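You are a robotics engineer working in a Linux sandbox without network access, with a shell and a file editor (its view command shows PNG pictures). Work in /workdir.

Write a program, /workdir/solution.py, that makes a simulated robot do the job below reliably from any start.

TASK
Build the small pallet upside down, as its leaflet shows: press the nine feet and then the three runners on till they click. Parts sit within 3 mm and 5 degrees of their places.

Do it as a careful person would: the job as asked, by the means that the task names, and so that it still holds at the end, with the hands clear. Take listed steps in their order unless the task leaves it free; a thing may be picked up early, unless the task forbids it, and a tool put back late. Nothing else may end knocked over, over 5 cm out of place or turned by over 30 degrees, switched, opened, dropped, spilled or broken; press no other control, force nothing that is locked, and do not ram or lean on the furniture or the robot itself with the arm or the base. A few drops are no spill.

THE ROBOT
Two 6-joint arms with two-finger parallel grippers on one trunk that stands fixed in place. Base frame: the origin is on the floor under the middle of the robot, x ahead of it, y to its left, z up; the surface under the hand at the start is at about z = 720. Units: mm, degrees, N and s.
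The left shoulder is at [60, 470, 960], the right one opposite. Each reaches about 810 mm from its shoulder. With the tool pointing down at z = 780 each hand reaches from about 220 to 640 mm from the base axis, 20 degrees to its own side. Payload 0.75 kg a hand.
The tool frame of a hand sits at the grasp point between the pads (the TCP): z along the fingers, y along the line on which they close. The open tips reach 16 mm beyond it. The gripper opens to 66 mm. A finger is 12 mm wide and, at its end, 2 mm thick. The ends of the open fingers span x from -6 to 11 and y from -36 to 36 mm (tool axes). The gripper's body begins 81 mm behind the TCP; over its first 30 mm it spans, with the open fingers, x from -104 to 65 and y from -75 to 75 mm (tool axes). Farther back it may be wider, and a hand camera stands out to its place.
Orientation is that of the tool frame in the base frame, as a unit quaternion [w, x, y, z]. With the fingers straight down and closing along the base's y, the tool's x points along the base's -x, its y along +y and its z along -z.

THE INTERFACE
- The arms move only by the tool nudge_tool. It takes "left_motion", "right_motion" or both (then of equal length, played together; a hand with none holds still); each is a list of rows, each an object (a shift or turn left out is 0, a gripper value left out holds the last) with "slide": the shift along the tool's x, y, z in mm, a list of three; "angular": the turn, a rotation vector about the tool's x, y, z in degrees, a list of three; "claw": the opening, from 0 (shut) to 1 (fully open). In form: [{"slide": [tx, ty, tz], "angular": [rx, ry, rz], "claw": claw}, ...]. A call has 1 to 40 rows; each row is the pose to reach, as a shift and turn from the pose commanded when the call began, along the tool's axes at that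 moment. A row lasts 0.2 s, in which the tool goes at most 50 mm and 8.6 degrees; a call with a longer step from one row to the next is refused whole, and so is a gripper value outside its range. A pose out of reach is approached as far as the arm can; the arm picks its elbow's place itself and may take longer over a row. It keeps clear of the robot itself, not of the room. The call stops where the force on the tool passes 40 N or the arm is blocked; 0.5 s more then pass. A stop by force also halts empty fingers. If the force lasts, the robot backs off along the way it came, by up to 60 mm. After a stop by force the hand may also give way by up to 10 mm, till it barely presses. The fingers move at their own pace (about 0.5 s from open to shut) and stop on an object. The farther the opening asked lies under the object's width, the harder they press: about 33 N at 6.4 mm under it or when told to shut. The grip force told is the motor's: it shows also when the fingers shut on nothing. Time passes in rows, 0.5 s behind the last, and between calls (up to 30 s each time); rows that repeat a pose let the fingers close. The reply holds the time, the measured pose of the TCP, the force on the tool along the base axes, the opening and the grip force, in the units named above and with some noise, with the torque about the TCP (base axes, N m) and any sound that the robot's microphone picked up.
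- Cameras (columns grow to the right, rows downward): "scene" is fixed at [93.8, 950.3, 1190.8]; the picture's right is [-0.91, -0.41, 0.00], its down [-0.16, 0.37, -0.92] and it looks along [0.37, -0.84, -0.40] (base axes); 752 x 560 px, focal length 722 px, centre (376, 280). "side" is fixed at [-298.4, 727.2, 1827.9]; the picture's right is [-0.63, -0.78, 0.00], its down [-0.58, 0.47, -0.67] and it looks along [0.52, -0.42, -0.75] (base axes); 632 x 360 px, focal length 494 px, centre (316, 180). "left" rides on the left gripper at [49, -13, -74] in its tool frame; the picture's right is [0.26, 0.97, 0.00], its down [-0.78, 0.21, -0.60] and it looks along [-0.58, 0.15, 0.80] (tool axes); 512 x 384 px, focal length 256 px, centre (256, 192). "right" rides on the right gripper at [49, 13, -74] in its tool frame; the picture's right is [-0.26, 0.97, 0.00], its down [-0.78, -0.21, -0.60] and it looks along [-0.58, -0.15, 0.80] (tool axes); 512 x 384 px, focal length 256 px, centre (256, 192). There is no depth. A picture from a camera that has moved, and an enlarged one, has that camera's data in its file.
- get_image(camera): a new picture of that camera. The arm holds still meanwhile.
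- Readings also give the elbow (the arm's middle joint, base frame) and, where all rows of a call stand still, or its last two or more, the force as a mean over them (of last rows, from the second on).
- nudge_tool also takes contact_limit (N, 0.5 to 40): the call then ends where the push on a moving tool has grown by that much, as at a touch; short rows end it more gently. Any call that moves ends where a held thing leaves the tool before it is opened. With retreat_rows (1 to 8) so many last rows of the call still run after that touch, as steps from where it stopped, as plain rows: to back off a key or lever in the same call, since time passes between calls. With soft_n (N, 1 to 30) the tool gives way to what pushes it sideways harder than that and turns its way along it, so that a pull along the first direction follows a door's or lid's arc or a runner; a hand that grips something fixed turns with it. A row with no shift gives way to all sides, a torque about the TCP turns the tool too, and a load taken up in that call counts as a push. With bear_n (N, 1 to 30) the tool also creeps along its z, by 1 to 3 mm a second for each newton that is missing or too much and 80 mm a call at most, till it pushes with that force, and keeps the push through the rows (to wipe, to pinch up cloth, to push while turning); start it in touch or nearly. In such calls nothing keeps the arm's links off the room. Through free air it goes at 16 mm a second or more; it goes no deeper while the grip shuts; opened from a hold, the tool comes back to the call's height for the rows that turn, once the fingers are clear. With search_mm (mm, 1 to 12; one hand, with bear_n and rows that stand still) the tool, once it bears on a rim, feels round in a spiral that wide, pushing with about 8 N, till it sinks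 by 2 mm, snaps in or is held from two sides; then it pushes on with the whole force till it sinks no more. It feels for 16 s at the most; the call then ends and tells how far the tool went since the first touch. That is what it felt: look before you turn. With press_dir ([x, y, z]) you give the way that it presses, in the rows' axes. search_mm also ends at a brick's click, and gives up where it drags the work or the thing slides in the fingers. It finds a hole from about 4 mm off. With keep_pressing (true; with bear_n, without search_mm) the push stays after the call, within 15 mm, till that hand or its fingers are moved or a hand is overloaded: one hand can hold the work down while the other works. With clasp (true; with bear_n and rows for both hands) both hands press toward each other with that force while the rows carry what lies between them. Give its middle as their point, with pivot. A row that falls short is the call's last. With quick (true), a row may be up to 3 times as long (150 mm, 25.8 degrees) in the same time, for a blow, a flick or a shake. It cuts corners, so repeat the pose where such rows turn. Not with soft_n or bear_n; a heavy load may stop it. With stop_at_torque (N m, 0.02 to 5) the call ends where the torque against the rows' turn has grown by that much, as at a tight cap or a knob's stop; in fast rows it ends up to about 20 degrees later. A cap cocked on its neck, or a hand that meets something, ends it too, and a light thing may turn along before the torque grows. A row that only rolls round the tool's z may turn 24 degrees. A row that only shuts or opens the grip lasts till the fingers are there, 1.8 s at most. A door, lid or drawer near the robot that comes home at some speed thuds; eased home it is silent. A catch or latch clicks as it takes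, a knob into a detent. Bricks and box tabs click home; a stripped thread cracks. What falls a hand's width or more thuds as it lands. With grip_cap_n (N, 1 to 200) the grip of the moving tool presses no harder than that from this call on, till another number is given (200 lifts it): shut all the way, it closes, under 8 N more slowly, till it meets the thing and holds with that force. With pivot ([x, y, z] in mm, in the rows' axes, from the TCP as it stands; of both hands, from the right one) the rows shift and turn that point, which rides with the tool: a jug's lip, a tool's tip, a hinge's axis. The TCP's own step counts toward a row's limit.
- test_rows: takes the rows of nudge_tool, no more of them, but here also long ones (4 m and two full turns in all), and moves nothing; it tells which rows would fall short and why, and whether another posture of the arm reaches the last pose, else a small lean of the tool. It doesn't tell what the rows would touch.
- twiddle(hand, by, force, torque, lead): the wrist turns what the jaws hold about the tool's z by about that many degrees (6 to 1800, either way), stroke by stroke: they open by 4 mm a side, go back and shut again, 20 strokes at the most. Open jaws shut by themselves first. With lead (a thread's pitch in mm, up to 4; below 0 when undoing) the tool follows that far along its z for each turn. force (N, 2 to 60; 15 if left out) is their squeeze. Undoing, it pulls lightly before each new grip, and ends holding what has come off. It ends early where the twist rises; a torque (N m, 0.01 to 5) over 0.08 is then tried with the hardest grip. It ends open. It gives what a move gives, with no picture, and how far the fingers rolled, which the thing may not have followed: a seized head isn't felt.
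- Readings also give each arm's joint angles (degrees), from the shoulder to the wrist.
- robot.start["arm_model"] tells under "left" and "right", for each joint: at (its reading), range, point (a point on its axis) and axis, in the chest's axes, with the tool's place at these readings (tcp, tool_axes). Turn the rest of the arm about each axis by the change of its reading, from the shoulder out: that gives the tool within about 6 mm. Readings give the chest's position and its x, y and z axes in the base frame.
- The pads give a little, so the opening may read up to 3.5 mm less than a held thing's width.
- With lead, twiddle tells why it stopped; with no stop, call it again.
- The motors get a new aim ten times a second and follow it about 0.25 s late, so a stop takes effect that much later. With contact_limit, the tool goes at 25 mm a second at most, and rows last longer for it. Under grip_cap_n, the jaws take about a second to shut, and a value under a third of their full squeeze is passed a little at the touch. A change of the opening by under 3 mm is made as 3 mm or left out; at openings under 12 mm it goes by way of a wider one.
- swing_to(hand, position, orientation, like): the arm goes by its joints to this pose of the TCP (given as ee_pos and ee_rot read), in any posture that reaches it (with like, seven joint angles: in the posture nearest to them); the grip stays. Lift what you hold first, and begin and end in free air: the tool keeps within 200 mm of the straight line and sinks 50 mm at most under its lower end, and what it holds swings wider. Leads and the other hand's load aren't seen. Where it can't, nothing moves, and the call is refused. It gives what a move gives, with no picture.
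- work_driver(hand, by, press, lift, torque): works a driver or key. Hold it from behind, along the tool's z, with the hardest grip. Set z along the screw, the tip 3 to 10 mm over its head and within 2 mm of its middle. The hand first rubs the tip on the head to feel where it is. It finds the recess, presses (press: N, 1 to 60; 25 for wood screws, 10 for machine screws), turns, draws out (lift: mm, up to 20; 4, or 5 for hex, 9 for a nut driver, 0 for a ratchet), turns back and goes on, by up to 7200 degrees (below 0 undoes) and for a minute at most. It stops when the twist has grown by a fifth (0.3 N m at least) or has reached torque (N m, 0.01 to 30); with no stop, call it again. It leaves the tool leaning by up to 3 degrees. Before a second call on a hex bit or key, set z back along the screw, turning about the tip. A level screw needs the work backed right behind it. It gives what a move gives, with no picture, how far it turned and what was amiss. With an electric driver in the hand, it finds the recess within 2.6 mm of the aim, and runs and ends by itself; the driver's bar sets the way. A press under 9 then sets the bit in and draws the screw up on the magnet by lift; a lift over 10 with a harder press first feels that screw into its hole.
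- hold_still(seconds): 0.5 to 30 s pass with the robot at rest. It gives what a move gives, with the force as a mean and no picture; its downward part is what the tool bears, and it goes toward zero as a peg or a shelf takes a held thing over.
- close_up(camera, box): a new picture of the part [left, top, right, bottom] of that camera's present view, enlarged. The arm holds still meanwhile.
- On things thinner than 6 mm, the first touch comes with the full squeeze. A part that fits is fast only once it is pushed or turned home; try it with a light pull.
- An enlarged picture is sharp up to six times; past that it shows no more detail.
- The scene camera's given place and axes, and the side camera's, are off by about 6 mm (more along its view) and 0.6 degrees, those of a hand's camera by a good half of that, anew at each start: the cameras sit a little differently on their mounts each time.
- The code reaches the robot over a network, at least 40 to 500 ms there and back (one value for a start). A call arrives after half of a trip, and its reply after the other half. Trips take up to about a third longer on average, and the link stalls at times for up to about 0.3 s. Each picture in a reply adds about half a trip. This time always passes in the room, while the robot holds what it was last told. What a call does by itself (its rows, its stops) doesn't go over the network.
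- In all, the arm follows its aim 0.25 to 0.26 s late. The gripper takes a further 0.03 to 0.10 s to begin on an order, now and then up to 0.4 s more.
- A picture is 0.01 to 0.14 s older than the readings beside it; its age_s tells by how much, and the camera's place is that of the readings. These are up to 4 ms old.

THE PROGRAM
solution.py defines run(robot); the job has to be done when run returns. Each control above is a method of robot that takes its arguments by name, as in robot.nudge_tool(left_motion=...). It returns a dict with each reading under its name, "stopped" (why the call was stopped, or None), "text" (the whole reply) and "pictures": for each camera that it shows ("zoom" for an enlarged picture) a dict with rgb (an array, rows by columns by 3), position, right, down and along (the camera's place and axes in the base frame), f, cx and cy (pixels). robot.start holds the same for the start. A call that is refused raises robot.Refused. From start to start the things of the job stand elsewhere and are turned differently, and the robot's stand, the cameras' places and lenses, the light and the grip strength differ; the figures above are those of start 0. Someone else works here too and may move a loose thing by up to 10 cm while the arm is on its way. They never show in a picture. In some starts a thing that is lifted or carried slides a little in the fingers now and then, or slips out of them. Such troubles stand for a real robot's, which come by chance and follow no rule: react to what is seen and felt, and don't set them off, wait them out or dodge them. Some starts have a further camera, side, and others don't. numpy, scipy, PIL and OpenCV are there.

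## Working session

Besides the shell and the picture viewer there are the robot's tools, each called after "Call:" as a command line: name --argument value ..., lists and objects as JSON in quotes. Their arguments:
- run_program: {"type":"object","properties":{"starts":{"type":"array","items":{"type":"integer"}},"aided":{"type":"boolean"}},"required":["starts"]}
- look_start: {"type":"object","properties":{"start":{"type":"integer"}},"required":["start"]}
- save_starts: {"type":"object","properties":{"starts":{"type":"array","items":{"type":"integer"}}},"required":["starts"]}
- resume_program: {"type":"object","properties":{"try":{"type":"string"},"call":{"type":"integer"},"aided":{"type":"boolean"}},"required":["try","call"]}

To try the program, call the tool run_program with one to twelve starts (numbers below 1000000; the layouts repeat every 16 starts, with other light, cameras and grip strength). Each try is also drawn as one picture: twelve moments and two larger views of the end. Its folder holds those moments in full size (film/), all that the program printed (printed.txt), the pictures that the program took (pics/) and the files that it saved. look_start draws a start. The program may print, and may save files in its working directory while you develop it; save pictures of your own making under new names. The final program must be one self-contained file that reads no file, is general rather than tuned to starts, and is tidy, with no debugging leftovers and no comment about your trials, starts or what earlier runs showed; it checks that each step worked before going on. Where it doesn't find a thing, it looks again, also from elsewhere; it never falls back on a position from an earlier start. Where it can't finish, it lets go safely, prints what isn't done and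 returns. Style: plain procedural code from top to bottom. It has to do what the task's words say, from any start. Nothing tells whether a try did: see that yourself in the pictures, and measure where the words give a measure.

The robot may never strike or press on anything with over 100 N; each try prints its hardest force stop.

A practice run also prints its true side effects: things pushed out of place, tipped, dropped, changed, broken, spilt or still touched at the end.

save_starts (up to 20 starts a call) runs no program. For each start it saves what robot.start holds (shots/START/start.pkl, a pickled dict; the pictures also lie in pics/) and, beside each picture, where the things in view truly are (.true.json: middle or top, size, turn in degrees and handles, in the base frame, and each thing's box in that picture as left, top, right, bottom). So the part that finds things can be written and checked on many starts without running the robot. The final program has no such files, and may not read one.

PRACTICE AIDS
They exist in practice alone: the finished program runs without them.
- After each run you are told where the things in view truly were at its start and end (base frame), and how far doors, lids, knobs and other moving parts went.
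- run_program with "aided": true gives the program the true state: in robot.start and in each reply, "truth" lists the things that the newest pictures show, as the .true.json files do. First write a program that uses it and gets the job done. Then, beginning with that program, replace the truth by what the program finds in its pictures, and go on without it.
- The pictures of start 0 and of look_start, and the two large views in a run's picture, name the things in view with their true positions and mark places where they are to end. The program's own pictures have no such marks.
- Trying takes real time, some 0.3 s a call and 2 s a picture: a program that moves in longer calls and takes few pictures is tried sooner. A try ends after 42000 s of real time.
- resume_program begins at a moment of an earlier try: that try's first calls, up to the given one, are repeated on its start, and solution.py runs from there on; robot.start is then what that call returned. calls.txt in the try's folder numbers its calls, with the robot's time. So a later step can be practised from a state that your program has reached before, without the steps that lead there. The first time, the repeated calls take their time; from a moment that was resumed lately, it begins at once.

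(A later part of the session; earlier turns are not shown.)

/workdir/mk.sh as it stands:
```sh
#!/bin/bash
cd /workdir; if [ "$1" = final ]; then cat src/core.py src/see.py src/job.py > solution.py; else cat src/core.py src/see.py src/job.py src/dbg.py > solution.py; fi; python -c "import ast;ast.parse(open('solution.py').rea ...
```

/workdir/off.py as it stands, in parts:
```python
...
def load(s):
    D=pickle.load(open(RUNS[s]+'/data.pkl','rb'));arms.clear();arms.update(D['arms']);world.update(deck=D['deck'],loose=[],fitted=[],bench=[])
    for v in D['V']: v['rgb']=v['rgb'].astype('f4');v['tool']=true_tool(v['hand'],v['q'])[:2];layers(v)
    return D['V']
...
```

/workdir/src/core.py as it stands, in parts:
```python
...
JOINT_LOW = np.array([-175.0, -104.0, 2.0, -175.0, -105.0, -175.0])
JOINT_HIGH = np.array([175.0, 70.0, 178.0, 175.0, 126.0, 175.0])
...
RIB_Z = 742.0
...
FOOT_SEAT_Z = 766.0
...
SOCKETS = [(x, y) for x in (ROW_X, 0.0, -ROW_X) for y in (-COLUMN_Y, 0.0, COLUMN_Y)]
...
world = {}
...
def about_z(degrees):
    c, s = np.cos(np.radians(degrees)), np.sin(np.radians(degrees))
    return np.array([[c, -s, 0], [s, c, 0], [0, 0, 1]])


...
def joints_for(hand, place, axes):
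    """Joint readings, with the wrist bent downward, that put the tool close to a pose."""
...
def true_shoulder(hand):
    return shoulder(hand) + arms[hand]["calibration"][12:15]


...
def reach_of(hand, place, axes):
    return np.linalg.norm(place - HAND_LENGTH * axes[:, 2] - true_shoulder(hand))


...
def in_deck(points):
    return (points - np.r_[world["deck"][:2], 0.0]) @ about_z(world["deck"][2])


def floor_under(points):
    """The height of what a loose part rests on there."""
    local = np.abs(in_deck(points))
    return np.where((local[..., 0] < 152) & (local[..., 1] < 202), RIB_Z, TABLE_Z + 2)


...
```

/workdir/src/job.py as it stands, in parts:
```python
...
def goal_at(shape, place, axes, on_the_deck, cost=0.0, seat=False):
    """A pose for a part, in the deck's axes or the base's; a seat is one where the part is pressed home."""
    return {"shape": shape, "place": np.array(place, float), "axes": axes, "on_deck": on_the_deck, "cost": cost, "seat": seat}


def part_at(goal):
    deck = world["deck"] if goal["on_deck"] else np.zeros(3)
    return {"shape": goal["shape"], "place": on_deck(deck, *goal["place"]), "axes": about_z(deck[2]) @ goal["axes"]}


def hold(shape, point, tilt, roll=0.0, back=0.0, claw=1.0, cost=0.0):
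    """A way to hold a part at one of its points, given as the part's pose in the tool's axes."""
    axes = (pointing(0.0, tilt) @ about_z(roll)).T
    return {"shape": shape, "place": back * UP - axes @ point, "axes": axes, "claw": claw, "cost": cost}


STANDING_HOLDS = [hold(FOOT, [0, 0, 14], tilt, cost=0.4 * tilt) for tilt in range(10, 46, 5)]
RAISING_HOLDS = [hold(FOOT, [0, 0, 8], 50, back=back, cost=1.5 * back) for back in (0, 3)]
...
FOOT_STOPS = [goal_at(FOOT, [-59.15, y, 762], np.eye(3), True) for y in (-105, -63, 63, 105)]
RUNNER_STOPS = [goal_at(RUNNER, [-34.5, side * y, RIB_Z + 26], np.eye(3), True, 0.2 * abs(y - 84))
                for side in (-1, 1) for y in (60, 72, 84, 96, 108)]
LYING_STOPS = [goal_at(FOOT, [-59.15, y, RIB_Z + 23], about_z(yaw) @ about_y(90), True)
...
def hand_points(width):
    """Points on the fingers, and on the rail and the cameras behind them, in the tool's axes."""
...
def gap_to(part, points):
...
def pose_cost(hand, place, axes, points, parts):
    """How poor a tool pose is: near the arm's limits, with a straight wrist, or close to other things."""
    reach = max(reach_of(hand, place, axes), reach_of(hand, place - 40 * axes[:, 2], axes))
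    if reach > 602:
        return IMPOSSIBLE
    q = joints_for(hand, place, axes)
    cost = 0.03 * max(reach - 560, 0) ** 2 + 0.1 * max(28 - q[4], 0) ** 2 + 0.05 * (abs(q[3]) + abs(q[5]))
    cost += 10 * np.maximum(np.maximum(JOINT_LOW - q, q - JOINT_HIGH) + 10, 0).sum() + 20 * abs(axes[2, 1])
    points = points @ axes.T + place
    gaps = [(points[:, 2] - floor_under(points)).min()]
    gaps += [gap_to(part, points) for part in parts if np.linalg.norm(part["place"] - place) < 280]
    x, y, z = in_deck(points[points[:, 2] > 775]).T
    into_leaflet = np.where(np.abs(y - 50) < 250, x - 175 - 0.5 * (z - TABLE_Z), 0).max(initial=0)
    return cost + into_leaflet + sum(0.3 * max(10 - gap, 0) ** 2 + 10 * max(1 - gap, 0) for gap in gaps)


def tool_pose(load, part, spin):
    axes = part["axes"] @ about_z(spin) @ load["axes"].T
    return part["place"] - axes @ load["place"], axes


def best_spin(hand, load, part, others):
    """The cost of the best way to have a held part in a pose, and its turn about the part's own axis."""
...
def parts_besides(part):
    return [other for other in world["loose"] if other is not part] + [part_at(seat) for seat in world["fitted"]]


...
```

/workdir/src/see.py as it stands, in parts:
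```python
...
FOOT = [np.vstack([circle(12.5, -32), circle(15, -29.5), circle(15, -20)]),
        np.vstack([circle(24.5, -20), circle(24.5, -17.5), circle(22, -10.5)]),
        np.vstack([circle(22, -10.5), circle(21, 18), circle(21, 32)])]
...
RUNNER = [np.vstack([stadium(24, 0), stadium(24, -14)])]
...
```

```bash
cd /workdir && cat > t10.py <<'EOF'
exec(open('off.py').read())
np.set_printoptions(precision=0)
V=load(10);h='right'
world['fitted']=[goal_at(FOOT, [x, y, FOOT_SEAT_Z], np.eye(3), True, seat=True) for x, y in SOCKETS];o=parts_besides(None)
print(world['deck'],true_shoulder(h))
for y,yaw in ((52,0),(56,0),(60,0),(72,0),(60,6),(66,10),(72,10),(72,14)):
  for tilt in (20,26,32,38):
    row=[]
    for x in (12,0,-12,-24):
        ld=hold(RUNNER,[x,0,-3],tilt);g=part_at(goal_at(RUNNER,[-34.5,y,768],about_z(yaw),True));p,R=tool_pose(ld,g,0)
        pts=hand_points(56)@R.T+p
        row.append(f"{reach_of(h,p,R):.0f}/{min(gap_to(f,pts) for f in o):.0f}")
    body=np.array([[a,b,-7] for a in range(-140,141,10) for b in(-24,24)])@g['axes'].T+g['place']
    print(y,yaw,tilt,*row,'body gap %.0f'%min(gap_to(f,body) for f in o))
world['fitted']=[]
g=part_at(goal_at(FOOT,[118.4,0,766],np.eye(3),True))
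for t in (35,40,45):
    ld=hold(FOOT,[0,0,14],t);c,sp=best_spin(h,ld,g,[]);p,R=tool_pose(ld,g,sp);pts=hand_points(66)@R.T+p
    print(t,c,reach_of(h,p,R),joints_for(h,p,R),(pts[:,2]-floor_under(pts)).min(),in_deck(pts[pts[:,2]>775])[:,0].max())
EOF
python t10.py
```

```text
[509. -22.  -0.] [  61. -472.  961.]
52 0 20 618/-8 611/3 604/11 598/0 body gap 5
52 0 26 607/-6 600/5 594/5 588/-3 body gap 5
52 0 32 597/-4 591/6 585/-0 579/-6 body gap 5
52 0 38 589/-3 583/6 577/-5 572/-8 body gap 5
56 0 20 621/-6 614/4 607/11 601/0 body gap 9
56 0 26 610/-4 604/7 597/5 591/-4 body gap 9
56 0 32 601/-2 594/8 588/-0 583/-7 body gap 9
56 0 38 593/-1 587/5 581/-6 575/-9 body gap 9
60 0 20 624/-4 617/6 611/11 604/0 body gap 13
60 0 26 614/-2 607/8 601/5 595/-3 body gap 13
60 0 32 604/0 598/8 592/-0 586/-6 body gap 13
60 0 38 596/2 590/5 584/-6 579/-9 body gap 13
72 0 20 634/5 627/11 621/12 615/4 body gap 25
72 0 26 624/7 617/14 611/6 605/2 body gap 25
72 0 32 614/9 608/10 602/-0 597/-0 body gap 25
72 0 38 606/11 600/7 595/-4 589/-6 body gap 25
60 6 20 619/-4 612/3 604/12 596/6 body gap 4
60 6 26 607/-3 600/4 592/6 585/2 body gap 4
60 6 32 596/-2 589/3 582/4 575/-0 body gap 4
60 6 38 586/-0 579/4 572/1 565/-6 body gap 4
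66 10 20 622/2 613/4 605/11 597/10 body gap 4
66 10 26 608/2 600/4 592/5 584/4 body gap 4
66 10 32 596/3 588/2 580/5 573/-0 body gap 4
66 10 38 585/2 578/2 570/4 562/-5 body gap 4
72 10 20 626/5 618/7 610/14 602/11 body gap 10
72 10 26 613/6 605/9 597/10 589/5 body gap 10
72 10 32 601/7 593/8 585/8 578/-0 body gap 10
72 10 38 591/8 583/8 575/5 568/-6 body gap 10
72 14 20 624/6 615/7 606/11 597/11 body gap 3
72 14 26 610/6 601/4 592/4 583/4 body gap 3
72 14 32 597/7 588/2 579/2 571/2 body gap 3
72 14 38 585/2 576/2 568/3 560/-1 body gap 3
35 10000.0 638.5944648177313 [ 46.  77.  19. -31.  61.  50.] 21.16532045509439 139.92482817108905
40 153.2099073289873 595.8690085602198 [39. 71. 32. -2. 37. -6.] 21.565169447133826 152.60612341411792
45 93.66501649782589 583.7209404853835 [39. 68. 42. -1. 25. -7.] 22.090097423302723 152.35262308300295
```

```bash
cd /workdir && python - <<'EOF'
s=open('src/job.py').read()
s=s.replace("for tilt in range(10, 46, 5)]","for tilt in range(10, 56, 5)]")
s=s.replace('''RUNNER_STOPS = [goal_at(RUNNER, [-34.5, side * y, RIB_Z + 26], np.eye(3), True, 0.2 * abs(y - 84))
                for side in (-1, 1) for y in (60, 72, 84, 96, 108)]''','''RUNNER_STOPS = [goal_at(RUNNER, [-34.5, side * y, RIB_Z + 26], about_z(side * yaw), True, 0.2 * abs(y - 84) + 0.5 * abs(yaw))
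                for side in (-1, 1) for y, yaw in ((62, 0), (72, 0), (84, 0), (96, 0), (106, 0), (72, 10), (84, 10), (96, -10))]''')
s=s.replace("+ 0.05 * (abs(q[3]) + abs(q[5]))","+ 0.1 * (abs(q[3]) + abs(q[5]))")
s=s.replace("cost += 10 * np.maximum(np.maximum(JOINT_LOW - q, q - JOINT_HIGH) + 10, 0).sum()","cost += (np.maximum(np.maximum(JOINT_LOW - q, q - JOINT_HIGH) + 10, 0) ** 2).sum()")
open('src/job.py','w').write(s)
EOF
python t9.py 12 10 | grep -E "^(1|8|9|10) "; ./mk.sh
```

```text
1 l [393. 325. 757.] -> [-59. 105. 762.] cost 69 ang 10 [ 2.  0. 14.] slope 0 [ 14.  25. -39.] 332 | [ 3. 48. -4.] 508 1 0.7s
1 r [435.  78. 762.] -> [118.   0. 766.] cost 43 ang 45 [10.  0. 10.] slope 0 [ 52.  28. -73.] 537 | [ 3. 20. -6.] 566 12 0.6s
8 l [702. 198. 743.] -> [405. 327. 747.] cost 224 ang 90 [ 8.  0. 10.] slope 40 [ -3.  22. -90.] 564 | [ 2. 42. -7.] 392 1 0.2s
8 l [405. 327. 747.] -> [476. 327. 756.] cost 21 ang 50 [6. 0. 5.] slope 0 [-2. 94. -4.] 521 | [-32.  93. 144.] 535 18 0.1s
8 l [476. 327. 756.] -> [-118.  168.  766.] cost 5 ang 10 [ 2.  0. 14.] slope 0 [ 3. 32. -2.] 404 | [ 3. 36. -4.] 421 1 0.1s
9 r [ 464. -298.  750.] -> [-34.  72. 768.] cost 112 ang 32 [-12.   0.   4.] slope -0 [   8.   90. -165.] 545 | [-34.  50.  67.] 567 18 0.4s
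9 l [460.  45. 768.] -> [  0. 168. 812.] cost 32 ang 12 [-12.   0.  -0.] slope 0 [-10.  61.  67.] 556 | [-8. 52. 47.] 504 7 0.0s
10 r [ 464. -376.  750.] -> [  0.   0. 812.] cost 40 ang 12 [-24.   0.   2.] slope -0 [-11.  20.  23.] 346 | [-12.  69.  53.] 574 13 0.4s
1 l [434. 323. 758.] -> [-59. 105. 762.] cost 112 ang 10 [ 2.  0. 14.] slope -0 [ 11.  28. -40.] 372 | [-0. 47.  5.] 515 1 0.6s
1 r [451.  84. 762.] -> [118.   0. 766.] cost 87 ang 50 [11.  0.  9.] slope 0 [-66.  27.  79.] 547 | [ 1. 16. -8.] 573 52 0.6s
8 l [721. 364. 743.] -> [449. 386. 747.] cost 84 ang 70 [ 8.  0. 13.] slope 20 [  -7.   34. -120.] 563 | [ -5.  70. -12.] 485 2 0.5s
8 l [449. 386. 747.] -> [521. 326. 756.] cost 22 ang 50 [6. 0. 5.] slope 0 [ -8.  95. -11.] 541 | [-44.  80. 132.] 529 18 0.1s
8 l [521. 326. 756.] -> [-118.  168.  766.] cost 5 ang 10 [ 2.  0. 14.] slope 0 [ 2. 35. -4.] 448 | [-0. 34.  5.] 428 1 0.1s
9 r [ 553. -312.  750.] -> [-34.  72. 768.] cost 159 ang 36 [-11.   0.   5.] slope -0 [-81.  21. 105.] 411 | [-40.  50.  66.] 578 58 0.9s
9 l [475.  50. 768.] -> [  0. 168. 812.] cost 31 ang 12 [-12.   0.  -0.] slope 0 [-11.  59.  64.] 561 | [-8. 51. 44.] 513 7 0.0s
10 r [ 538. -390.  751.] -> [  0.   0. 812.] cost 49 ang 20 [-24.   0.   5.] slope -0 [-28.  20.  44.] 399 | [-21.  64.  55.] 575 15 0.4s
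```

Call:
run_program --starts '[2]' --aided true

```text
start 2: the program ran to its end; ended at 741 s after 591 calls; force stops 3, the hardest at 44 N; side effects: none; picture: runs/012_start2/film.png
truly, at the start (base frame, mm): pallet deck middle [420.0, 74.0, 733.0], turned -91.0 degrees; pallet foot middle [343.0, 495.0, 756.0], turned -92.0 degrees; pallet foot middle [340.0, 419.0, 756.0], turned -92.0 degrees; pallet foot middle [337.0, 343.0, 756.0], turned -92.0 degrees; pallet foot middle [431.0, 491.0, 756.0], turned -92.0 degrees; pallet foot middle [428.0, 415.0, 756.0], turned -92.0 degrees; pallet foot middle [425.0, 339.0, 756.0], turned -92.0 degrees; pallet foot middle [519.0, 487.0, 756.0], turned -92.0 degrees; pallet foot middle [516.0, 411.0, 756.0], turned -92.0 degrees; pallet foot middle [513.0, 336.0, 756.0], turned -92.0 degrees; pallet runner middle [430.0, -206.0, 737.0], turned -81.0 degrees; pallet runner middle [442.0, -283.0, 737.0], turned -81.0 degrees; pallet runner middle [454.0, -360.0, 737.0], turned -81.0 degrees; foot tray middle [428.0, 415.0, 725.0], turned -92.0 degrees; runner tray middle [442.0, -283.0, 724.0], turned -81.0 degrees; pallet leaflet middle [753.0, 100.0, 853.0], turned -90.0 degrees
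truly, at the end (base frame, mm): pallet deck middle [421.0, 73.0, 733.0], turned -91.0 degrees; pallet foot middle [542.0, 239.0, 766.0], turned -55.0 degrees; pallet foot middle [539.0, 71.0, 766.0], turned -34.0 degrees; pallet foot middle [536.0, -97.0, 766.0], turned -77.0 degrees; pallet foot middle [421.0, 73.0, 766.0], turned -144.0 degrees; pallet foot middle [306.0, 244.0, 766.0], turned 172.0 degrees; pallet foot middle [418.0, -95.0, 766.0], turned -61.0 degrees; pallet foot middle [303.0, 76.0, 766.0], turned -154.0 degrees; pallet foot middle [300.0, -92.0, 766.0], turned -152.0 degrees; pallet foot middle [424.0, 241.0, 766.0], turned -75.0 degrees; pallet runner middle [424.0, 241.0, 799.0], turned -91.0 degrees; pallet runner middle [421.0, 73.0, 799.0], turned -91.0 degrees; pallet runner middle [418.0, -95.0, 799.0], turned -91.0 degrees; foot tray middle [428.0, 415.0, 725.0], turned -92.0 degrees; runner tray middle [442.0, -283.0, 724.0], turned -81.0 degrees; left full carton flap middle [534.0, -605.0, 1122.0], turned to 243.0 degrees (shut 0.0, open 190.0)
truly, parts that move: left full carton flap turns from 0 (shut) to 190 (open) degrees: 243 at the start, 243 to 243 on the way, 243 at the end; barcode reader clear key slides from 0 (shut) to 2 (open) mm: -0 at the start, -0 to -0 on the way, -0 at the end
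trying again: a part slipped from the left hand
trying again: a part slipped from the left hand
trying again: a part has moved
trying again: the deck has moved
trying again: the deck has moved
trying again: the deck has moved
trying again: the deck has moved
trying again: a part slipped from the right hand
The pallet is built.
```

View /workdir/runs/012_start2/film.png

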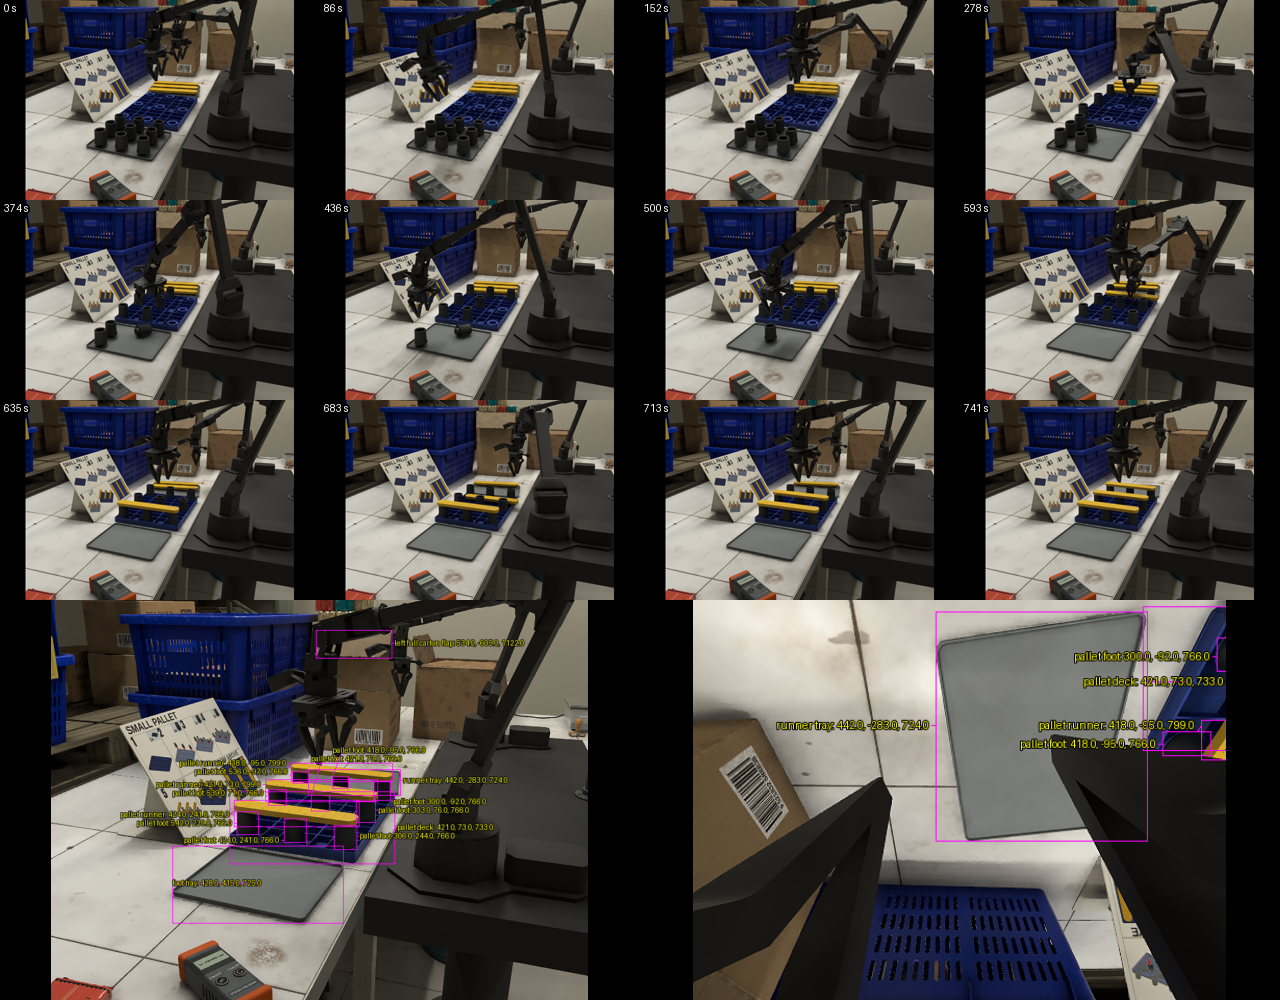

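```bash
cd /workdir; du -sh runs/012_start2; df -h . | tail -1; wc -l runs/012_start2/log.txt; head -95 runs/012_start2/log.txt | cut -c1-190
```

```text
114M	runs/012_start2
/dev/vda        252G  2.2G   80G   3% /
321 runs/012_start2/log.txt
calibrated left [ 0.  -0.1  0.4  3.4  0.6 -2.   2.5  3.1 -1.5  0.3 -0.3 -0.  -0.  -0.  -0.1 -0.1 -0.  -0.3] [410.7  64.   -2.5]
calibrated right [ -1.    0.2   0.1  -0.4  -0.8   5.6   1.7  -1.9   7.5   0.1   0.1   0.1 -22.4  -2.1   0.5  -0.3  -0.3  -0.2] [410.7  64.   -2.5]
survey views 18 24 expected 9 ['[508. 324. 756.] t0 0.82', '[518. 476. 757.] t0 0.81', '[425. 406. 757.] t0 0.81', '[337. 411. 756.] t0 0.79', '[421. 329. 757.] t0 0.78', '[430. 481. 757.] t
t=92.0 call~53 SEAT 0 left [332.9 334.5 756.4] -> [ -59.1 -105.   762. ] seat=False cost 37 tilt 10 cpu 0.7
   inspect 24 [-0.5  0.3 -0. ] 0.71 TRUE-est [ 2.4  0.3 -0.3] tilt 0 yaw -3.5 deckerr [-0. -0. -0.]
   refit [25] [-0.4  0.2 -0.1] 0.73
   refit [24, 25] [-0.3  0.2  0.1] 0.78
   settle 1 [-1.5  1.2 -0.2  0.2  0.2 -0.2] q [ 20.  17. 134.  17.  27. -86.] reach 290
   took 44.4 [ 1.3  0.  13. ]
   load 26 [ 0.5 -0.3 -0.3] [-0.4 -1.   0. ] 0.75
   deck True [ 0.1 -0.3  0. ] (197, 74, 0.92)
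   settle 1 [-0.1 -0.6 -1.8 -0.1  0.1 -0. ] q [60. 51. 58. -2. 62. -1.] reach 555
   load 27 [0.  0.1 0.1] [-0.   0.1 -0. ] 0.80
   deck True [-0.3  0.4  0. ] (144, 43, 0.89)
   settle 1 [ 1.1  0.9  1.   0.  -0.2  0.1] q [60. 52. 60. -3. 59. -0.] reach 553
   lined TRUE-est [ 0. -0. -1.] tilt 1 yaw 23.5 deckerr [ 0.2 -0.1 -0. ]
   let go at [ 1.6 -0.4  0.6] TRUE-est [ 1.1 -0.1  0. ] tilt 0 yaw 23.5 deckerr [ 0.2 -0.1 -0. ]
t=121.8 call~71 SEAT 0 right [346.9 -38.3 762. ] -> [ 118.4 -168.   766. ] seat=True cost 7 tilt 15 cpu 0.1
   inspect 28 [ 2.3  0.1 -0.9] 0.77 TRUE-est [-1.2 -0.3  0.9] tilt 0 yaw 23.5 deckerr [ 0.2 -0.1 -0. ]
   refit [29] [0.  0.2 0.3] 0.75
   refit [28, 29] [-0.   0.1  0.3] 0.82
   settle 1 [ 0.3 -1.1 -0.7  0.1 -0.3 -0.1] q [56. 41. 86. -1. 39.  0.] reach 483
   took 44.4 [ 4.1  0.  12.4]
   load 30 [-0.2 -0.2 -1. ] [-0.1 -1.2  0.1] 0.71
   deck True [-0.2 -0.2 -0. ] (135, 51, 0.99)
   settle 1 [ 1.6 -1.  -1.3 -0.3 -0.  -0.3] q [38. 52. 56.  1. 59. -6.] reach 559
   load 31 [ 0.3 -0.  -0.2] [0.  0.2 0.1] 0.71
   deck True [-0.1  0.1 -0.1] (75, 30, 0.74)
   settle 1 [ 0.  -0.3  0.9  0.2 -0.1  0. ] q [38. 52. 58.  1. 56. -7.] reach 557
   lined TRUE-est [-0.9 -0.6 -1.9] tilt 1 yaw 11.5 deckerr [0.5 0.  0. ]
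      >> 91 ['heard: snap']
   press steps 3 h 1.0 before [-0.2 -0.8  2.7 -0.2  0.1  0.1] after [ 0.1 -0.9  1.  -0.2  0.1  0.1]
   let go at [ 0.1 -0.9  1. ] TRUE-est [-0.9 -0.9  0. ] tilt 0 yaw 11.5 deckerr [ 0.5  0.  -1. ]
   refit [32] [ 0.4  0.2 -0.2] 0.61
t=151.8 call~95 SEAT 1 left [337.1 410.7 756.5] -> [118.4   0.  766. ] seat=True cost 24 tilt 20 cpu 0.1
   inspect 33 [-0.1  0.1  0.4] 0.80 TRUE-est [ 2.7  0.1 -0.8] tilt 0 yaw -3.5 deckerr [ 0.5  0.  -1. ]
   refit [34] [-0.3  0.5 -0. ] 0.71
   refit [33, 34] [-0.2  0.2 -0.2] 0.80
   settle 1 [-0.1  0.6 -1.2 -0.1 -0.2  0.1] q [  -2.   19.  134.   31.   35. -130.] reach 289
   took 44.4 [ 4.   0.  11.4]
   load 35 [ 0.5 -0.2  0.3] [-0.1 -0.9  0.1] 0.77
   deck True [-0.2  0.1 -0. ] (85, 29, 0.97)
   settle 1 [-0.3 -0.1 -1.1  0.1  0.1  0.1] q [41. 52. 56. -3. 52.  0.] reach 560
   load 36 [ 0. -0. -0.] [-0.1  0.1  0.1] 0.77
   deck True [ 0.  -0.  -0.1] (76, 20, 0.68)
   settle 1 [-0.1  0.8  0.1  0.   0.1  0. ] q [41. 54. 57. -2. 50.  0.] reach 559
   lined TRUE-est [ 0.4 -1.4 -0.1] tilt 1 yaw 53.5 deckerr [ 0.7 -0.  -0.8]
      >> 116 ['heard: snap']
   press steps 4 h 0.2 before [0.3 0.9 2.  0.  0.  0.1] after [-0.1  0.5  0.5 -0.2 -0.2  0.1]
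   let go at [-0.1  0.4  0.5] TRUE-est [ 0.3 -0.6  0. ] tilt 0 yaw 53.5 deckerr [ 0.7 -0.  -0.8]
   refit [37] [ 0.5 -0.4 -0.1] 0.80
t=185.8 call~120 SEAT 2 left [341.9 486.9 756.3] -> [118.4 168.  766. ] seat=True cost 16 tilt 10 cpu 0.1
   inspect 38 [0.1 0.2 0.3] 0.71 TRUE-est [ 2.7 -0.3 -0.6] tilt 0 yaw -3.5 deckerr [ 0.7 -0.  -0.8]
   refit [39] [-0.8 -0.2  0.3] 0.64
   refit [38, 39] [-0.7 -0.   0.7] 0.71
   settle 1 [-0.6 -0.4  0.4 -0.  -0.1 -0. ] q [-10.  15. 137.  18.  27. -98.] reach 274
   took 44.2 [ 2.8  0.  13.7]
   load 40 [-0.7 -0.1  1.5] [-0.   3.7 -0. ] 0.78
   deck True [0.2 0.3 0. ] (88, 37, 0.91)
   settle 1 [ 0.8  1.3 -0.   0.2 -0.1 -0.1] q [26. 37. 83. -2. 45. -6.] reach 489
   load 41 [ 0.1  0.2 -0.1] [-0.1  0.1  0. ] 0.76
   deck True [-0.   0.1  0. ] (69, 26, 0.76)
   settle 1 [-0.7 -1.7 -0.9 -0.2  0.2  0. ] q [27. 39. 84. -1. 43. -6.] reach 487
   lined TRUE-est [ 0.6 -1.4 -1.1] tilt 3 yaw 33.5 deckerr [ 0.5 -0.5 -0.9]
      >> 140 ['heard: snap']
   press steps 4 h -0.2 before [ 0.2  0.7  2.4 -0.1  0.   0.1] after [ 1.4 -0.2  0.  -0.   0.1  0.1]
   let go at [ 1.4 -0.2  0. ] TRUE-est [ 1.9 -1.2  0. ] tilt 0 yaw 33.5 deckerr [ 1.5 -0.5 -0.9]
   refit [42] [ 1.  -0.4  0.1] 0.76
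t=217.7 call~144 SEAT 3 left [420.8 329.3 756.5] -> [   0. -168.  766.] seat=True cost 31 tilt 30 cpu 0.1
   inspect 43 [-0.4  0.1  0.2] 0.76 TRUE-est [ 2.2 -0.7 -0.7] tilt 0 yaw -3.5 deckerr [ 1.5 -0.5 -0.9]
   refit [44] [-0.3  0.7 -0.2] 0.68
   refit [43, 44] [-0.2  0.1 -0.3] 0.77
   settle 1 [-0.8 -0.2 -1.1  0.1 -0.  -0.4] q [   6.   31.  113.   40.   46. -125.] reach 380
   took 44.6 [ 6.9  0.  10.6]
      >> 153 ['stopped in row 6 (left hand): the held thing left the tool; the commanded pose is now the measured one']
!!! MISHAP a part slipped from the left hand call~ 153 view 44 t 232.7
survey views 45 51 expected 6 ['[425. 405. 756.] t0 0.83', '[509. 324. 756.] t0 0.82', '[430. 481. 757.] t0 0.81', '[419. 325. 756.] t0 0.79', '[513. 400. 757.] t0 0.79', '[518. 476. 757.] t
t=250.2 call~167 SEAT 3 left [419.2 324.9 755.5] -> [   0. -168.  766.] seat=True cost 31 tilt 30 cpu 0.1
   inspect 51 [-0.6  0.5  0.9] 0.72 TRUE-est [ 1.9 -0.6 -0.4] tilt 0 yaw -10.5 deckerr [ 1.5 -0.5 -0.9]
   refit [52] [-0.   0.4  0. ] 0.73
   refit [51, 52] [-0.   0.1 -0.1] 0.78
   settle 1 [-0.6  1.1 -0.5  0.  -0.2 -0.1] q [   7.   31.  114.   40.   45. -125.] reach 379
   took 44.9 [ 5.7  0.  11.7]
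   load 53 [ 0.7 -0.1 -0.4] [-0.  -1.  -0.1] 0.78
   deck True [ 0.1 -0.3 -0. ] (75, 29, 0.95)
   settle 2 [-0.  -2.  -2.2 -0.1  0.3 -0.3] q [59. 58. 48. -0. 45. -4.] reach 573
   load 54 [-0.  -0.1  0. ] [-0.1  0.2  0. ] 0.75
   deck True [ 0.5 -0.1 -0.1] (63, 21, 0.9)
   settle 1 [ 1.   0.1  1.7 -0.3 -0.2 -0.2] q [58. 58. 50.  0. 42. -5.] reach 572
   lined TRUE-est [-0.7 -0.2 -0.7] tilt 1 yaw 26.5 deckerr [ 0.8 -0.1 -0.8]
      >> 187 ['heard: snap']
   press steps 3 h 0.0 before [ 0.1  0.7  2.9 -0.1  0.2  0.3] after [-0.1  0.3  0.1  0.1  0.   0.4]
   let go at [-0.1  0.3  0.1] TRUE-est [-0.7 -0.1  0. ] tilt 0 yaw 27.5 deckerr [ 0.8 -0.1 -0.8]
   refit [55] [-0.  -0.8 -0.2] 0.78
t=285.6 call~191 SEAT 4 left [425.3 405.3 756.4] -> [  0.   0. 766.] seat=True cost 11 tilt 10 cpu 0.1
```

```bash
cd /workdir && ls && wc -l src/*.py && sed -n 95,260p runs/012_start2/log.txt
```

```text
cal1.py
cal2.py
fit1.py
fit2.py
fit3.py
found.pkl
fr1.py
fr2.py
gp.py
kin.py
lay.py
mk.sh
mont.py
off.py
pics
refit.py
runs
shots
solution.py
src
start0
stiff.py
sv.py
t1.py
t10.py
t2.py
t3.py
t4.py
t5.py
t6.py
t7.py
t8.py
t9.py
v
vis.py
  587 src/core.py
   79 src/dbg.py
   23 src/exp1.py
   45 src/exp2.py
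  105 src/exp3.py
   78 src/exp4.py
   24 src/exp5.py
  417 src/job.py
  313 src/see.py
 1671 total
t=285.6 call~191 SEAT 4 left [425.3 405.3 756.4] -> [  0.   0. 766.] seat=True cost 11 tilt 10 cpu 0.1
   inspect 56 [-0.4  0.5  0.6] 0.80 TRUE-est [ 2.7 -1.1 -1. ] tilt 0 yaw -3.5 deckerr [ 0.8 -0.1 -0.8]
   refit [57] [-0.4  0.  -0.2] 0.80
   refit [56, 57] [-0.3  0.  -0.1] 0.86
   settle 2 [ 0.  -1.8 -1.1 -0.2 -0.2 -0.3] q [  6.  23. 122.  12.  28. -55.] reach 344
   took 44.4 [ 3.2  0.  12.3]
      >> 201 ['stopped in row 8 (left hand): the held thing left the tool; the commanded pose is now the measured one']
!!! MISHAP a part slipped from the left hand call~ 201 view 57 t 302.4
survey views 58 64 expected 5 ['[513. 400. 757.] t0 0.83', '[430. 482. 756.] t0 0.83', '[508. 324. 757.] t0 0.82', '[518. 476. 756.] t0 0.80', '[396. 352. 747.] t95 0.84']
t=316.8 call~215 SEAT 4 left [430.  481.7 756. ] -> [  0.   0. 766.] seat=True cost 7 tilt 10 cpu 0.1
   inspect 64 [-0.1 -0.2  0.9] 0.70 TRUE-est [ 2.7 -1.  -0.9] tilt 0 yaw -3.5 deckerr [ 0.8 -0.1 -0.8]
   refit [65] [-0.4  0.1  0.3] 0.71
   refit [64, 65] [-0.2  0.   0.1] 0.77
   settle 1 [ 0.3 -1.8  0.9 -0.1 -0.3 -0.5] q [ -2.  22. 124.  -2.  23.  -1.] reach 335
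   took 44.4 [ 4.8  0.  13.9]
   load 66 [-0.6 -0.3  0.1] [-0.7 -1.5  0.2] 0.79
   deck True [-0.1 -0.2  0.1] (181, 27, 0.78)
   settle 1 [ 0.2  1.7 -0.6  0.3 -0.3  0.1] q [49. 40. 77. -2. 53. -2.] reach 510
   load 67 [ 0.1  0.  -0.2] [-0.2  0.1  0. ] 0.72
   deck True [-0.1  0.2 -0. ] (162, 29, 0.75)
   settle 2 [ 0.2 -1.  -1.3 -0.1  0.1  0.2] q [49. 42. 77. -1. 51. -3.] reach 508
   lined TRUE-est [ 0.9 -0.  -0.7] tilt 1 yaw -56.5 deckerr [ 1.  -0.1 -0.9]
      >> 235 ['heard: snap']
   press steps 3 h 0.4 before [ 0.5 -2.1 10.2 -0.4 -0.3 -0.3] after [ 0.2 -0.1  0.4  0.3  0.   0.1]
   let go at [ 0.2 -0.   0.4] TRUE-est [ 1.  -0.1  0. ] tilt 0 yaw -56.5 deckerr [ 1.  -0.1 -0.9]
   refit [68] [ 0.4 -0.7  0. ] 0.81
t=347.8 call~239 SEAT 5 left [507.8 324.  757.1] -> [  0. 168. 766.] seat=True cost 9 tilt 10 cpu 0.1
   inspect 69 [ 0.6  0.1 -0.7] 0.81 TRUE-est [ 2.1 -1.6 -0.4] tilt 0 yaw -3.5 deckerr [ 1.  -0.1 -0.9]
   refit [70] [-0.4  0.1  0.4] 0.74
   refit [69, 70] [-0.2  0.   0.3] 0.83
   settle 1 [-0.  -1.8 -0.2  0.1  0.4 -0.1] q [ 16.  36.  97.   5.  39. -39.] reach 442
   took 44.2 [ 5.6  0.  12.9]
   load 71 [-2.1 -0.1  1. ] [0.  3.2 0. ] 0.76
   deck True [ 0.3 -0.3 -0.2] (100, 37, 0.76)
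   settle 1 [ 0.8  0.1 -0.7 -0.1 -0.  -0.1] q [ 34.  22. 111.  -4.  33.   3.] reach 389
   load 72 [ 0.1  0.2 -0.2] [-0.4  0.3  0.1] 0.71
   deck True [-0.1  0.8  0.1] (75, 27, 0.69)
   settle 1 [-0.1  1.8 -0.2 -0.3  0.   0.2] q [ 33.  24. 113.  -3.  29.   2.] reach 385
   lined TRUE-est [ 0.6 -0.3  0.2] tilt 4 yaw 13.5 deckerr [ 0.8 -0.6 -0.9]
      >> 258 ['heard: snap']
   press steps 3 h -0.3 before [-0.7  0.5  1.8 -0.   0.2  0. ] after [ 0.2 -0.2 -0.1 -0.   0.1  0.1]
   let go at [ 0.2 -0.2 -0.1] TRUE-est [ 1.4 -0.6  0. ] tilt 0 yaw 13.5 deckerr [-0.2 -0.6  0.1]
   refit [73] [-0.2  0.1  0.8] 0.78
t=373.8 call~262 SEAT 6 left [512.8 400.  757. ] -> [-118.4 -168.   766. ] seat=True cost 14 tilt 15 cpu 0.1
   inspect 74 [ 0.3  0.1 -0.3] 0.81 TRUE-est [ 2.4 -1.8 -0.7] tilt 0 yaw -3.5 deckerr [-0.2 -0.6  0.1]
   refit [75] [-3.1 -0.3  0.1] -0.01
!!! MISHAP a part has moved call~ 267 view 75 t 381.0
survey views 76 82 expected 3 ['[518. 476. 756.] t0 0.81', '[437. 456. 757.] t0 0.81', '[396. 352. 747.] t94 0.83']
t=396.5 call~281 SEAT 6 left [437.4 456.4 757.2] -> [-118.4 -168.   766. ] seat=True cost 15 tilt 10 cpu 0.1
   inspect 82 [-0.2  0.1 -0.1] 0.79 TRUE-est [ 2.7 -1.2 -1.2] tilt 0 yaw -2.5 deckerr [-0.2 -0.6  0.1]
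   refit [83] [-0.2  0.2 -0.1] 0.80
   refit [82, 83] [-0.   0.1 -0.2] 0.86
   settle 2 [ 1.  -0.5 -1.1  0.1 -0.4 -0.2] q [  1.  23. 122.  -0.  24. -10.] reach 343
   took 44.4 [ 3.2 -0.  12.4]
   load 84 [-0.3 -0.   0.7] [ 0.3  3.3 -0. ] 0.72
   deck True [-0.5 -1.   0.1] (144, 49, 0.87)
   settle 1 [ 0.6  2.3  2.4  0.2 -0.6  0. ] q [68. 52. 54. -3. 60. -2.] reach 567
   load 85 [ 0.1 -0.1 -0. ] [0.3 0.2 0. ] 0.70
   deck True [ 0.5  0.1 -0. ] (105, 36, 0.78)
   settle 1 [-0.7  0.1 -2.   0.1  0.2  0.1] q [68. 55. 54. -3. 57. -2.] reach 564
   lined TRUE-est [-0.8  1.8  0. ] tilt 3 yaw -64.5 deckerr [-0.2  0.2  0.1]
      >> 302 ['heard: snap']
   press steps 4 h -0.2 before [ 0.7 -2.1  8.2 -0.4 -0.   0.1] after [ 0.9 -2.2 -0.3 -0.7 -0.1  0.6]
   let go at [ 1.  -2.4 -0.3] TRUE-est [ 0.4 -1.1  0. ] tilt 0 yaw -63.5 deckerr [ 0.8 -0.8  0.1]
   refit [86] [ 0.7 -2.2 -0.1] 0.70
t=430.5 call~306 SEAT 7 left [518.5 476.2 756.2] -> [-118.4    0.   766. ] seat=True cost 5 tilt 10 cpu 0.1
   inspect 87 [-0.4  0.1  0.1] 0.66 TRUE-est [ 2.4 -2.  -0.3] tilt 0 yaw -3.5 deckerr [ 0.8 -0.8  0.1]
   refit [88] [-0.3  0.1  0.2] 0.69
   refit [87, 88] [-0.1  0.1  0.1] 0.73
   settle 1 [-0.1 -1.5 -1.1 -0.1  0.1 -0.3] q [ -1.  33. 102.  -3.  34.   1.] reach 423
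   took 44.6 [ 4.2  0.  12.6]
   load 89 [-0.2 -0.3 -1.3] [-0.9 -1.4  0.2] 0.77
   deck True [-0.3 -1.1  0.4] (166, 43, 0.75)
   settle 1 [ 1.1  1.  -0.3  0.3 -0.   0.1] q [59. 29. 98. -2. 44. -2.] reach 439
   load 90 [ 0.1 -0.1  0. ] [ 0.2  0.1 -0.1] 0.77
   deck True [ 0.2  0.3 -0. ] (183, 37, 0.8)
   settle 1 [ 0.5  1.   1.3 -0.3 -0.1 -0.1] q [59. 31. 99. -2. 40. -2.] reach 437
   lined TRUE-est [ 0.8  0.6 -1.3] tilt 1 yaw -66.5 deckerr [ 0.9  0.1 -0.2]
      >> 325 ['heard: snap']
   press steps 3 h 0.6 before [-0.4  0.4  2.1  0.1 -0.3  0.1] after [-0.4  0.4  0.6  0.1 -0.3  0.4]
   let go at [-0.4  0.4  0.6] TRUE-est [1.3 0.5 0. ] tilt 0 yaw -65.5 deckerr [ 0.9  0.1 -0.2]
   refit [91] [ 0.1 -0.4  0.2] 0.78
t=460.2 call~329 SEAT 8 left [396.  351.7 747.4] -> [425.2 405.5 756. ] seat=False cost 47 tilt 50 cpu 0.1
   inspect 92 [ 0.6  0.  -1.1] 0.80 TRUE-est [ 1.6 -0.4  0.7] tilt 93 yaw 57.5 deckerr [ 0.9  0.1 -0.2]
   refit [93] [-1.3  1.   0.5] 0.81
   refit [92, 93] [-1.3  0.6  1.2] 0.81
   settle 1 [ 0.1 -1.6  0.5  0.   0.   0.1] q [ 44.  34. 127. -80.  46. -10.] reach 318
   took 44.9 [ 6.7 -0.   8.3]
   load 94 [-1.2 -0.3  1.2] [-0.  -0.4  0. ] 0.64
   settle 1 [ 2.   0.8  0.2 -0.1 -0.6  0. ] q [   1.   50.   75.   13.  101. -161.] reach 513
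   load 95 [ 0.1  0.1 -0.2] [-0.2 -0.3  0.1] 0.73
   settle 2 [ 0.2 -0.4 -0.9  0.2  0.  -0.1] q [   1.   52.   75.   13.   99. -161.] reach 513
   lined TRUE-est [ 3.1 -1.6 -0.1] tilt 0 yaw -57.5 deckerr [ 0.9  0.1 -0.2]
   let go at [-0.2  0.3  0.2] TRUE-est [ 2.3 -0.9  0. ] tilt 0 yaw -57.5 deckerr [ 0.9  0.1 -0.2]
t=491.9 call~348 SEAT 8 left [425.2 405.5 756. ] -> [-118.4  168.   766. ] seat=True cost 12 tilt 10 cpu 0.1
   inspect 96 [ 0.3 -0.2  0.7] 0.82 TRUE-est [ 2.  -0.7 -0.7] tilt 0 yaw -57.5 deckerr [ 0.9  0.1 -0.2]
   refit [97] [-0.5  0.1 -0.2] 0.82
   refit [96, 97] [-0.2  0.1 -0.2] 0.88
   settle 1 [ 0.1 -1.  -1.   0.   0.1 -0.4] q [ 10.  22. 123.  -4.  24.   2.] reach 336
   took 44.4 [ 3.6  0.  12.5]
   load 98 [ 0.  -0.2 -0.8] [-0.5 -1.5  0.1] 0.78
   deck True [ 0.1 -0.6 -0.2] (129, 35, 0.88)
   settle 1 [ 1.7  1.  -1.3  0.1 -0.3  0.3] q [ 43.  11. 129.  -0.  30.  -9.] reach 312
   load 99 [ 0.3 -0.2 -0.2] [ 0.1  0.5 -0.1] 0.75
   deck True [0.1 0.4 0. ] (171, 30, 0.85)
   settle 1 [ 0.4 -0.5  0.3  0.2  0.1 -0. ] q [ 43.  14. 130.   0.  27. -10.] reach 307
   lined TRUE-est [ 2.1 -0.2 -0.3] tilt 1 yaw 80.5 deckerr [ 0.7  0.3 -0.1]
      >> 365 ['heard: snap']
   press steps 1 h 0.7 before [-0.4  0.3  1.9  0.1  0.1 -0. ] after [-0.9  0.9  0.7  0.  -0.  -0.1]
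   let go at [-0.9  0.9  0.7] TRUE-est [1.5 0.4 0. ] tilt 0 yaw 80.5 deckerr [ 0.7  0.3 -0.1]
   refit [100] [-0.1 -0.   0.5] 0.78
survey views 101 103 expected 3 ['[ 425. -293.  751.] t0 0.94', '[ 435. -370.  750.] t0 0.90', '[ 414. -214.  750.] t0 0.89']
t=529.8 call~376 SEAT 9 right [ 414.2 -214.   750.2] -> [-34.5 -84.  768. ] seat=False cost 63 tilt 12 cpu 0.5
   inspect 103 [-0.6 -1.6  0.3] 0.89 TRUE-est [-0.2 -0.6 -0.4] tilt 0 yaw 7.5 deckerr [ 0.7  0.3 -0.1]
   refit [104] [ 0.4 -0.4 -0.2] 0.87
   refit [103, 104] [-0.  -0.3  0. ] 0.93
   settle 1 [ 1.   0.4 -0.8  0.3 -0.1  0. ] q [ 38.  36. 104. -10.  31.  32.] reach 419
   took 47.3 [ 1.4 -0.  -4.1]
   load 105 [ 0.2 -0.5  0.8] [-0.1 -0.9  0.1] 0.73
   deck True [-0.5  0.1  0. ] (51, 12, 0.59)
   settle 1 [-0.1  0.7 -0.5  0.1 -0.1 -0.1] q [ 58.  49.  63. -10.  63.  58.] reach 545
   load 106 [ 0.  -0.2  0.6] [-0.2 -0.1  0.1] 0.69
   deck False [0. 0. 0.] (41, 17, 0.47)
!!! MISHAP the deck has moved call~ 391 view 107 t 549.7
   load 108 [-0.1  0.5 -0.3] [ 0.3  0.1 -0.8] 0.65
   deck True [ 0.5 -0.3  0.2] (59, 9, 0.73)
   settle 1 [ 0.8 -0.1  0.5 -0.1  0.1 -0. ] q [ 58.  49.  63. -10.  63.  58.] reach 544
   load 109 [-0.2 -0.3 -0.4] [-0.4  0.5  0.7] 0.74
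   deck False [0. 0. 0.] (28, 5, 0.36)
!!! MISHAP the deck has moved call~ 398 view 110 t 561.0
   load 111 [0.  0.3 0.3] [ 0.1 -0.3 -0.7] 0.65
   deck True [ 0.8 -0.2  0.2] (62, 10, 0.74)
   settle 1 [ 1.1  0.3  0.6  0.  -0.1 -0.2] q [ 58.  49.  63. -11.  63.  59.] reach 545
   load 112 [ 0.  -0.5  0.4] [ 0.  -0.3  0.6] 0.76
   deck False [0. 0. 0.] (27, 5, 0.34)
!!! MISHAP the deck has moved call~ 405 view 113 t 572.5
   load 114 [-0.1  0.2  0.1] [ 0.2 -0.  -0.1] 0.72
   deck True [0.4 0.2 0.2] (60, 9, 0.76)
   settle 1 [ 1.4 -0.7  0.2  0.1  0.  -0.3] q [ 58.  49.  63. -10.  63.  58.] reach 545
   load 115 [-0.2 -0.   0. ] [-0.   0.5  0.1] 0.74
   deck False [0. 0. 0.] (49, 20, 0.53)
!!! MISHAP the deck has moved call~ 412 view 116 t 583.8
   load 117 [0.7 0.2 3.9] [ 0.1 -0.2 -0.5] 0.67
   deck True [0.3 0.1 0.2] (71, 12, 0.8)
   settle 1 [ 0.3 -1.2  1.4  0.  -0.2 -0.2] q [ 58.  48.  64. -11.  63.  59.] reach 544
   load 118 [ 0.1 -0.   0.2] [-0.1  0.6  0.3] 0.75
   deck True [ 0.2  0.1 -0.1] (66, 21, 0.59)
   settle 1 [-0.1  1.8  0.3  0.3 -0.1  0.2] q [ 58.  50.  64. -11.  61.  59.] reach 542
   lined TRUE-est [ 1.6 -0.2  0.7] tilt 1 yaw -2.5 deckerr [ 0.7  0.1 -0.2]
   let go at [0.  2.1 0. ] TRUE-est [1.5 2.6 1. ] tilt 0 yaw -2.5 deckerr [ 0.7  0.1 -0.2]
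t=596.8 call~422 SEAT 9 left [373.1 -19.7 768. ] -> [  0. 168. 812.] seat=True cost 26 tilt 12 cpu 0.0
   inspect 119 [1.4 1.9 0.1] 0.91 TRUE-est [0.1 0.7 0.9] tilt 0 yaw -2.5 deckerr [ 0.7  0.1 -0.2]
   refit [120] [-0.6  0.3 -0.1] 0.88
   refit [119, 120] [-0.3  0.1  0. ] 0.94
   settle 1 [ 0.4  0.3 -1.2  0.1 -0.2 -0.1] q [ 61.  56.  57. -15.  60.  66.] reach 558
   took 47.3 [ 0.6  0.  -4.4]
   load 121 [ 0.  -0.2  0.9] [-0.1 -0.3  0.4] 0.80
   deck True [-0.3  0.2 -0.1] (81, 14, 0.94)
   settle 1 [-1.   0.4  0.4  0.   0.3 -0.1] q [ 37.  20. 107. -13.  43.  43.] reach 405
   load 122 [-0.1 -0.   0. ] [-0.1  0.   0. ] 0.82
   deck True [-0.1  0.  -0.1] (66, 14, 0.75)
   settle 1 [-0.4 -0.2  1.  -0.3 -0.1  0. ] q [ 37.  22. 108. -13.  40.  44.] reach 401
   lined TRUE-est [2.8 0.2 1. ] tilt 1 yaw -2.5 deckerr [ 1.2 -0.1 -0.1]
      >> 443 ['heard: snap']
      >> 445 ['stopped in row 2 (left hand): the force on the tool passed its limit at 42 N (the readings are from after the stop); the commanded pose is now the mea']
   press steps 6 h -1.9 before [ 0.  -0.   5.9 -0.3 -0.3 -0. ] after [-1.3  0.  -1.9  0.   0.1 -0.2]
```

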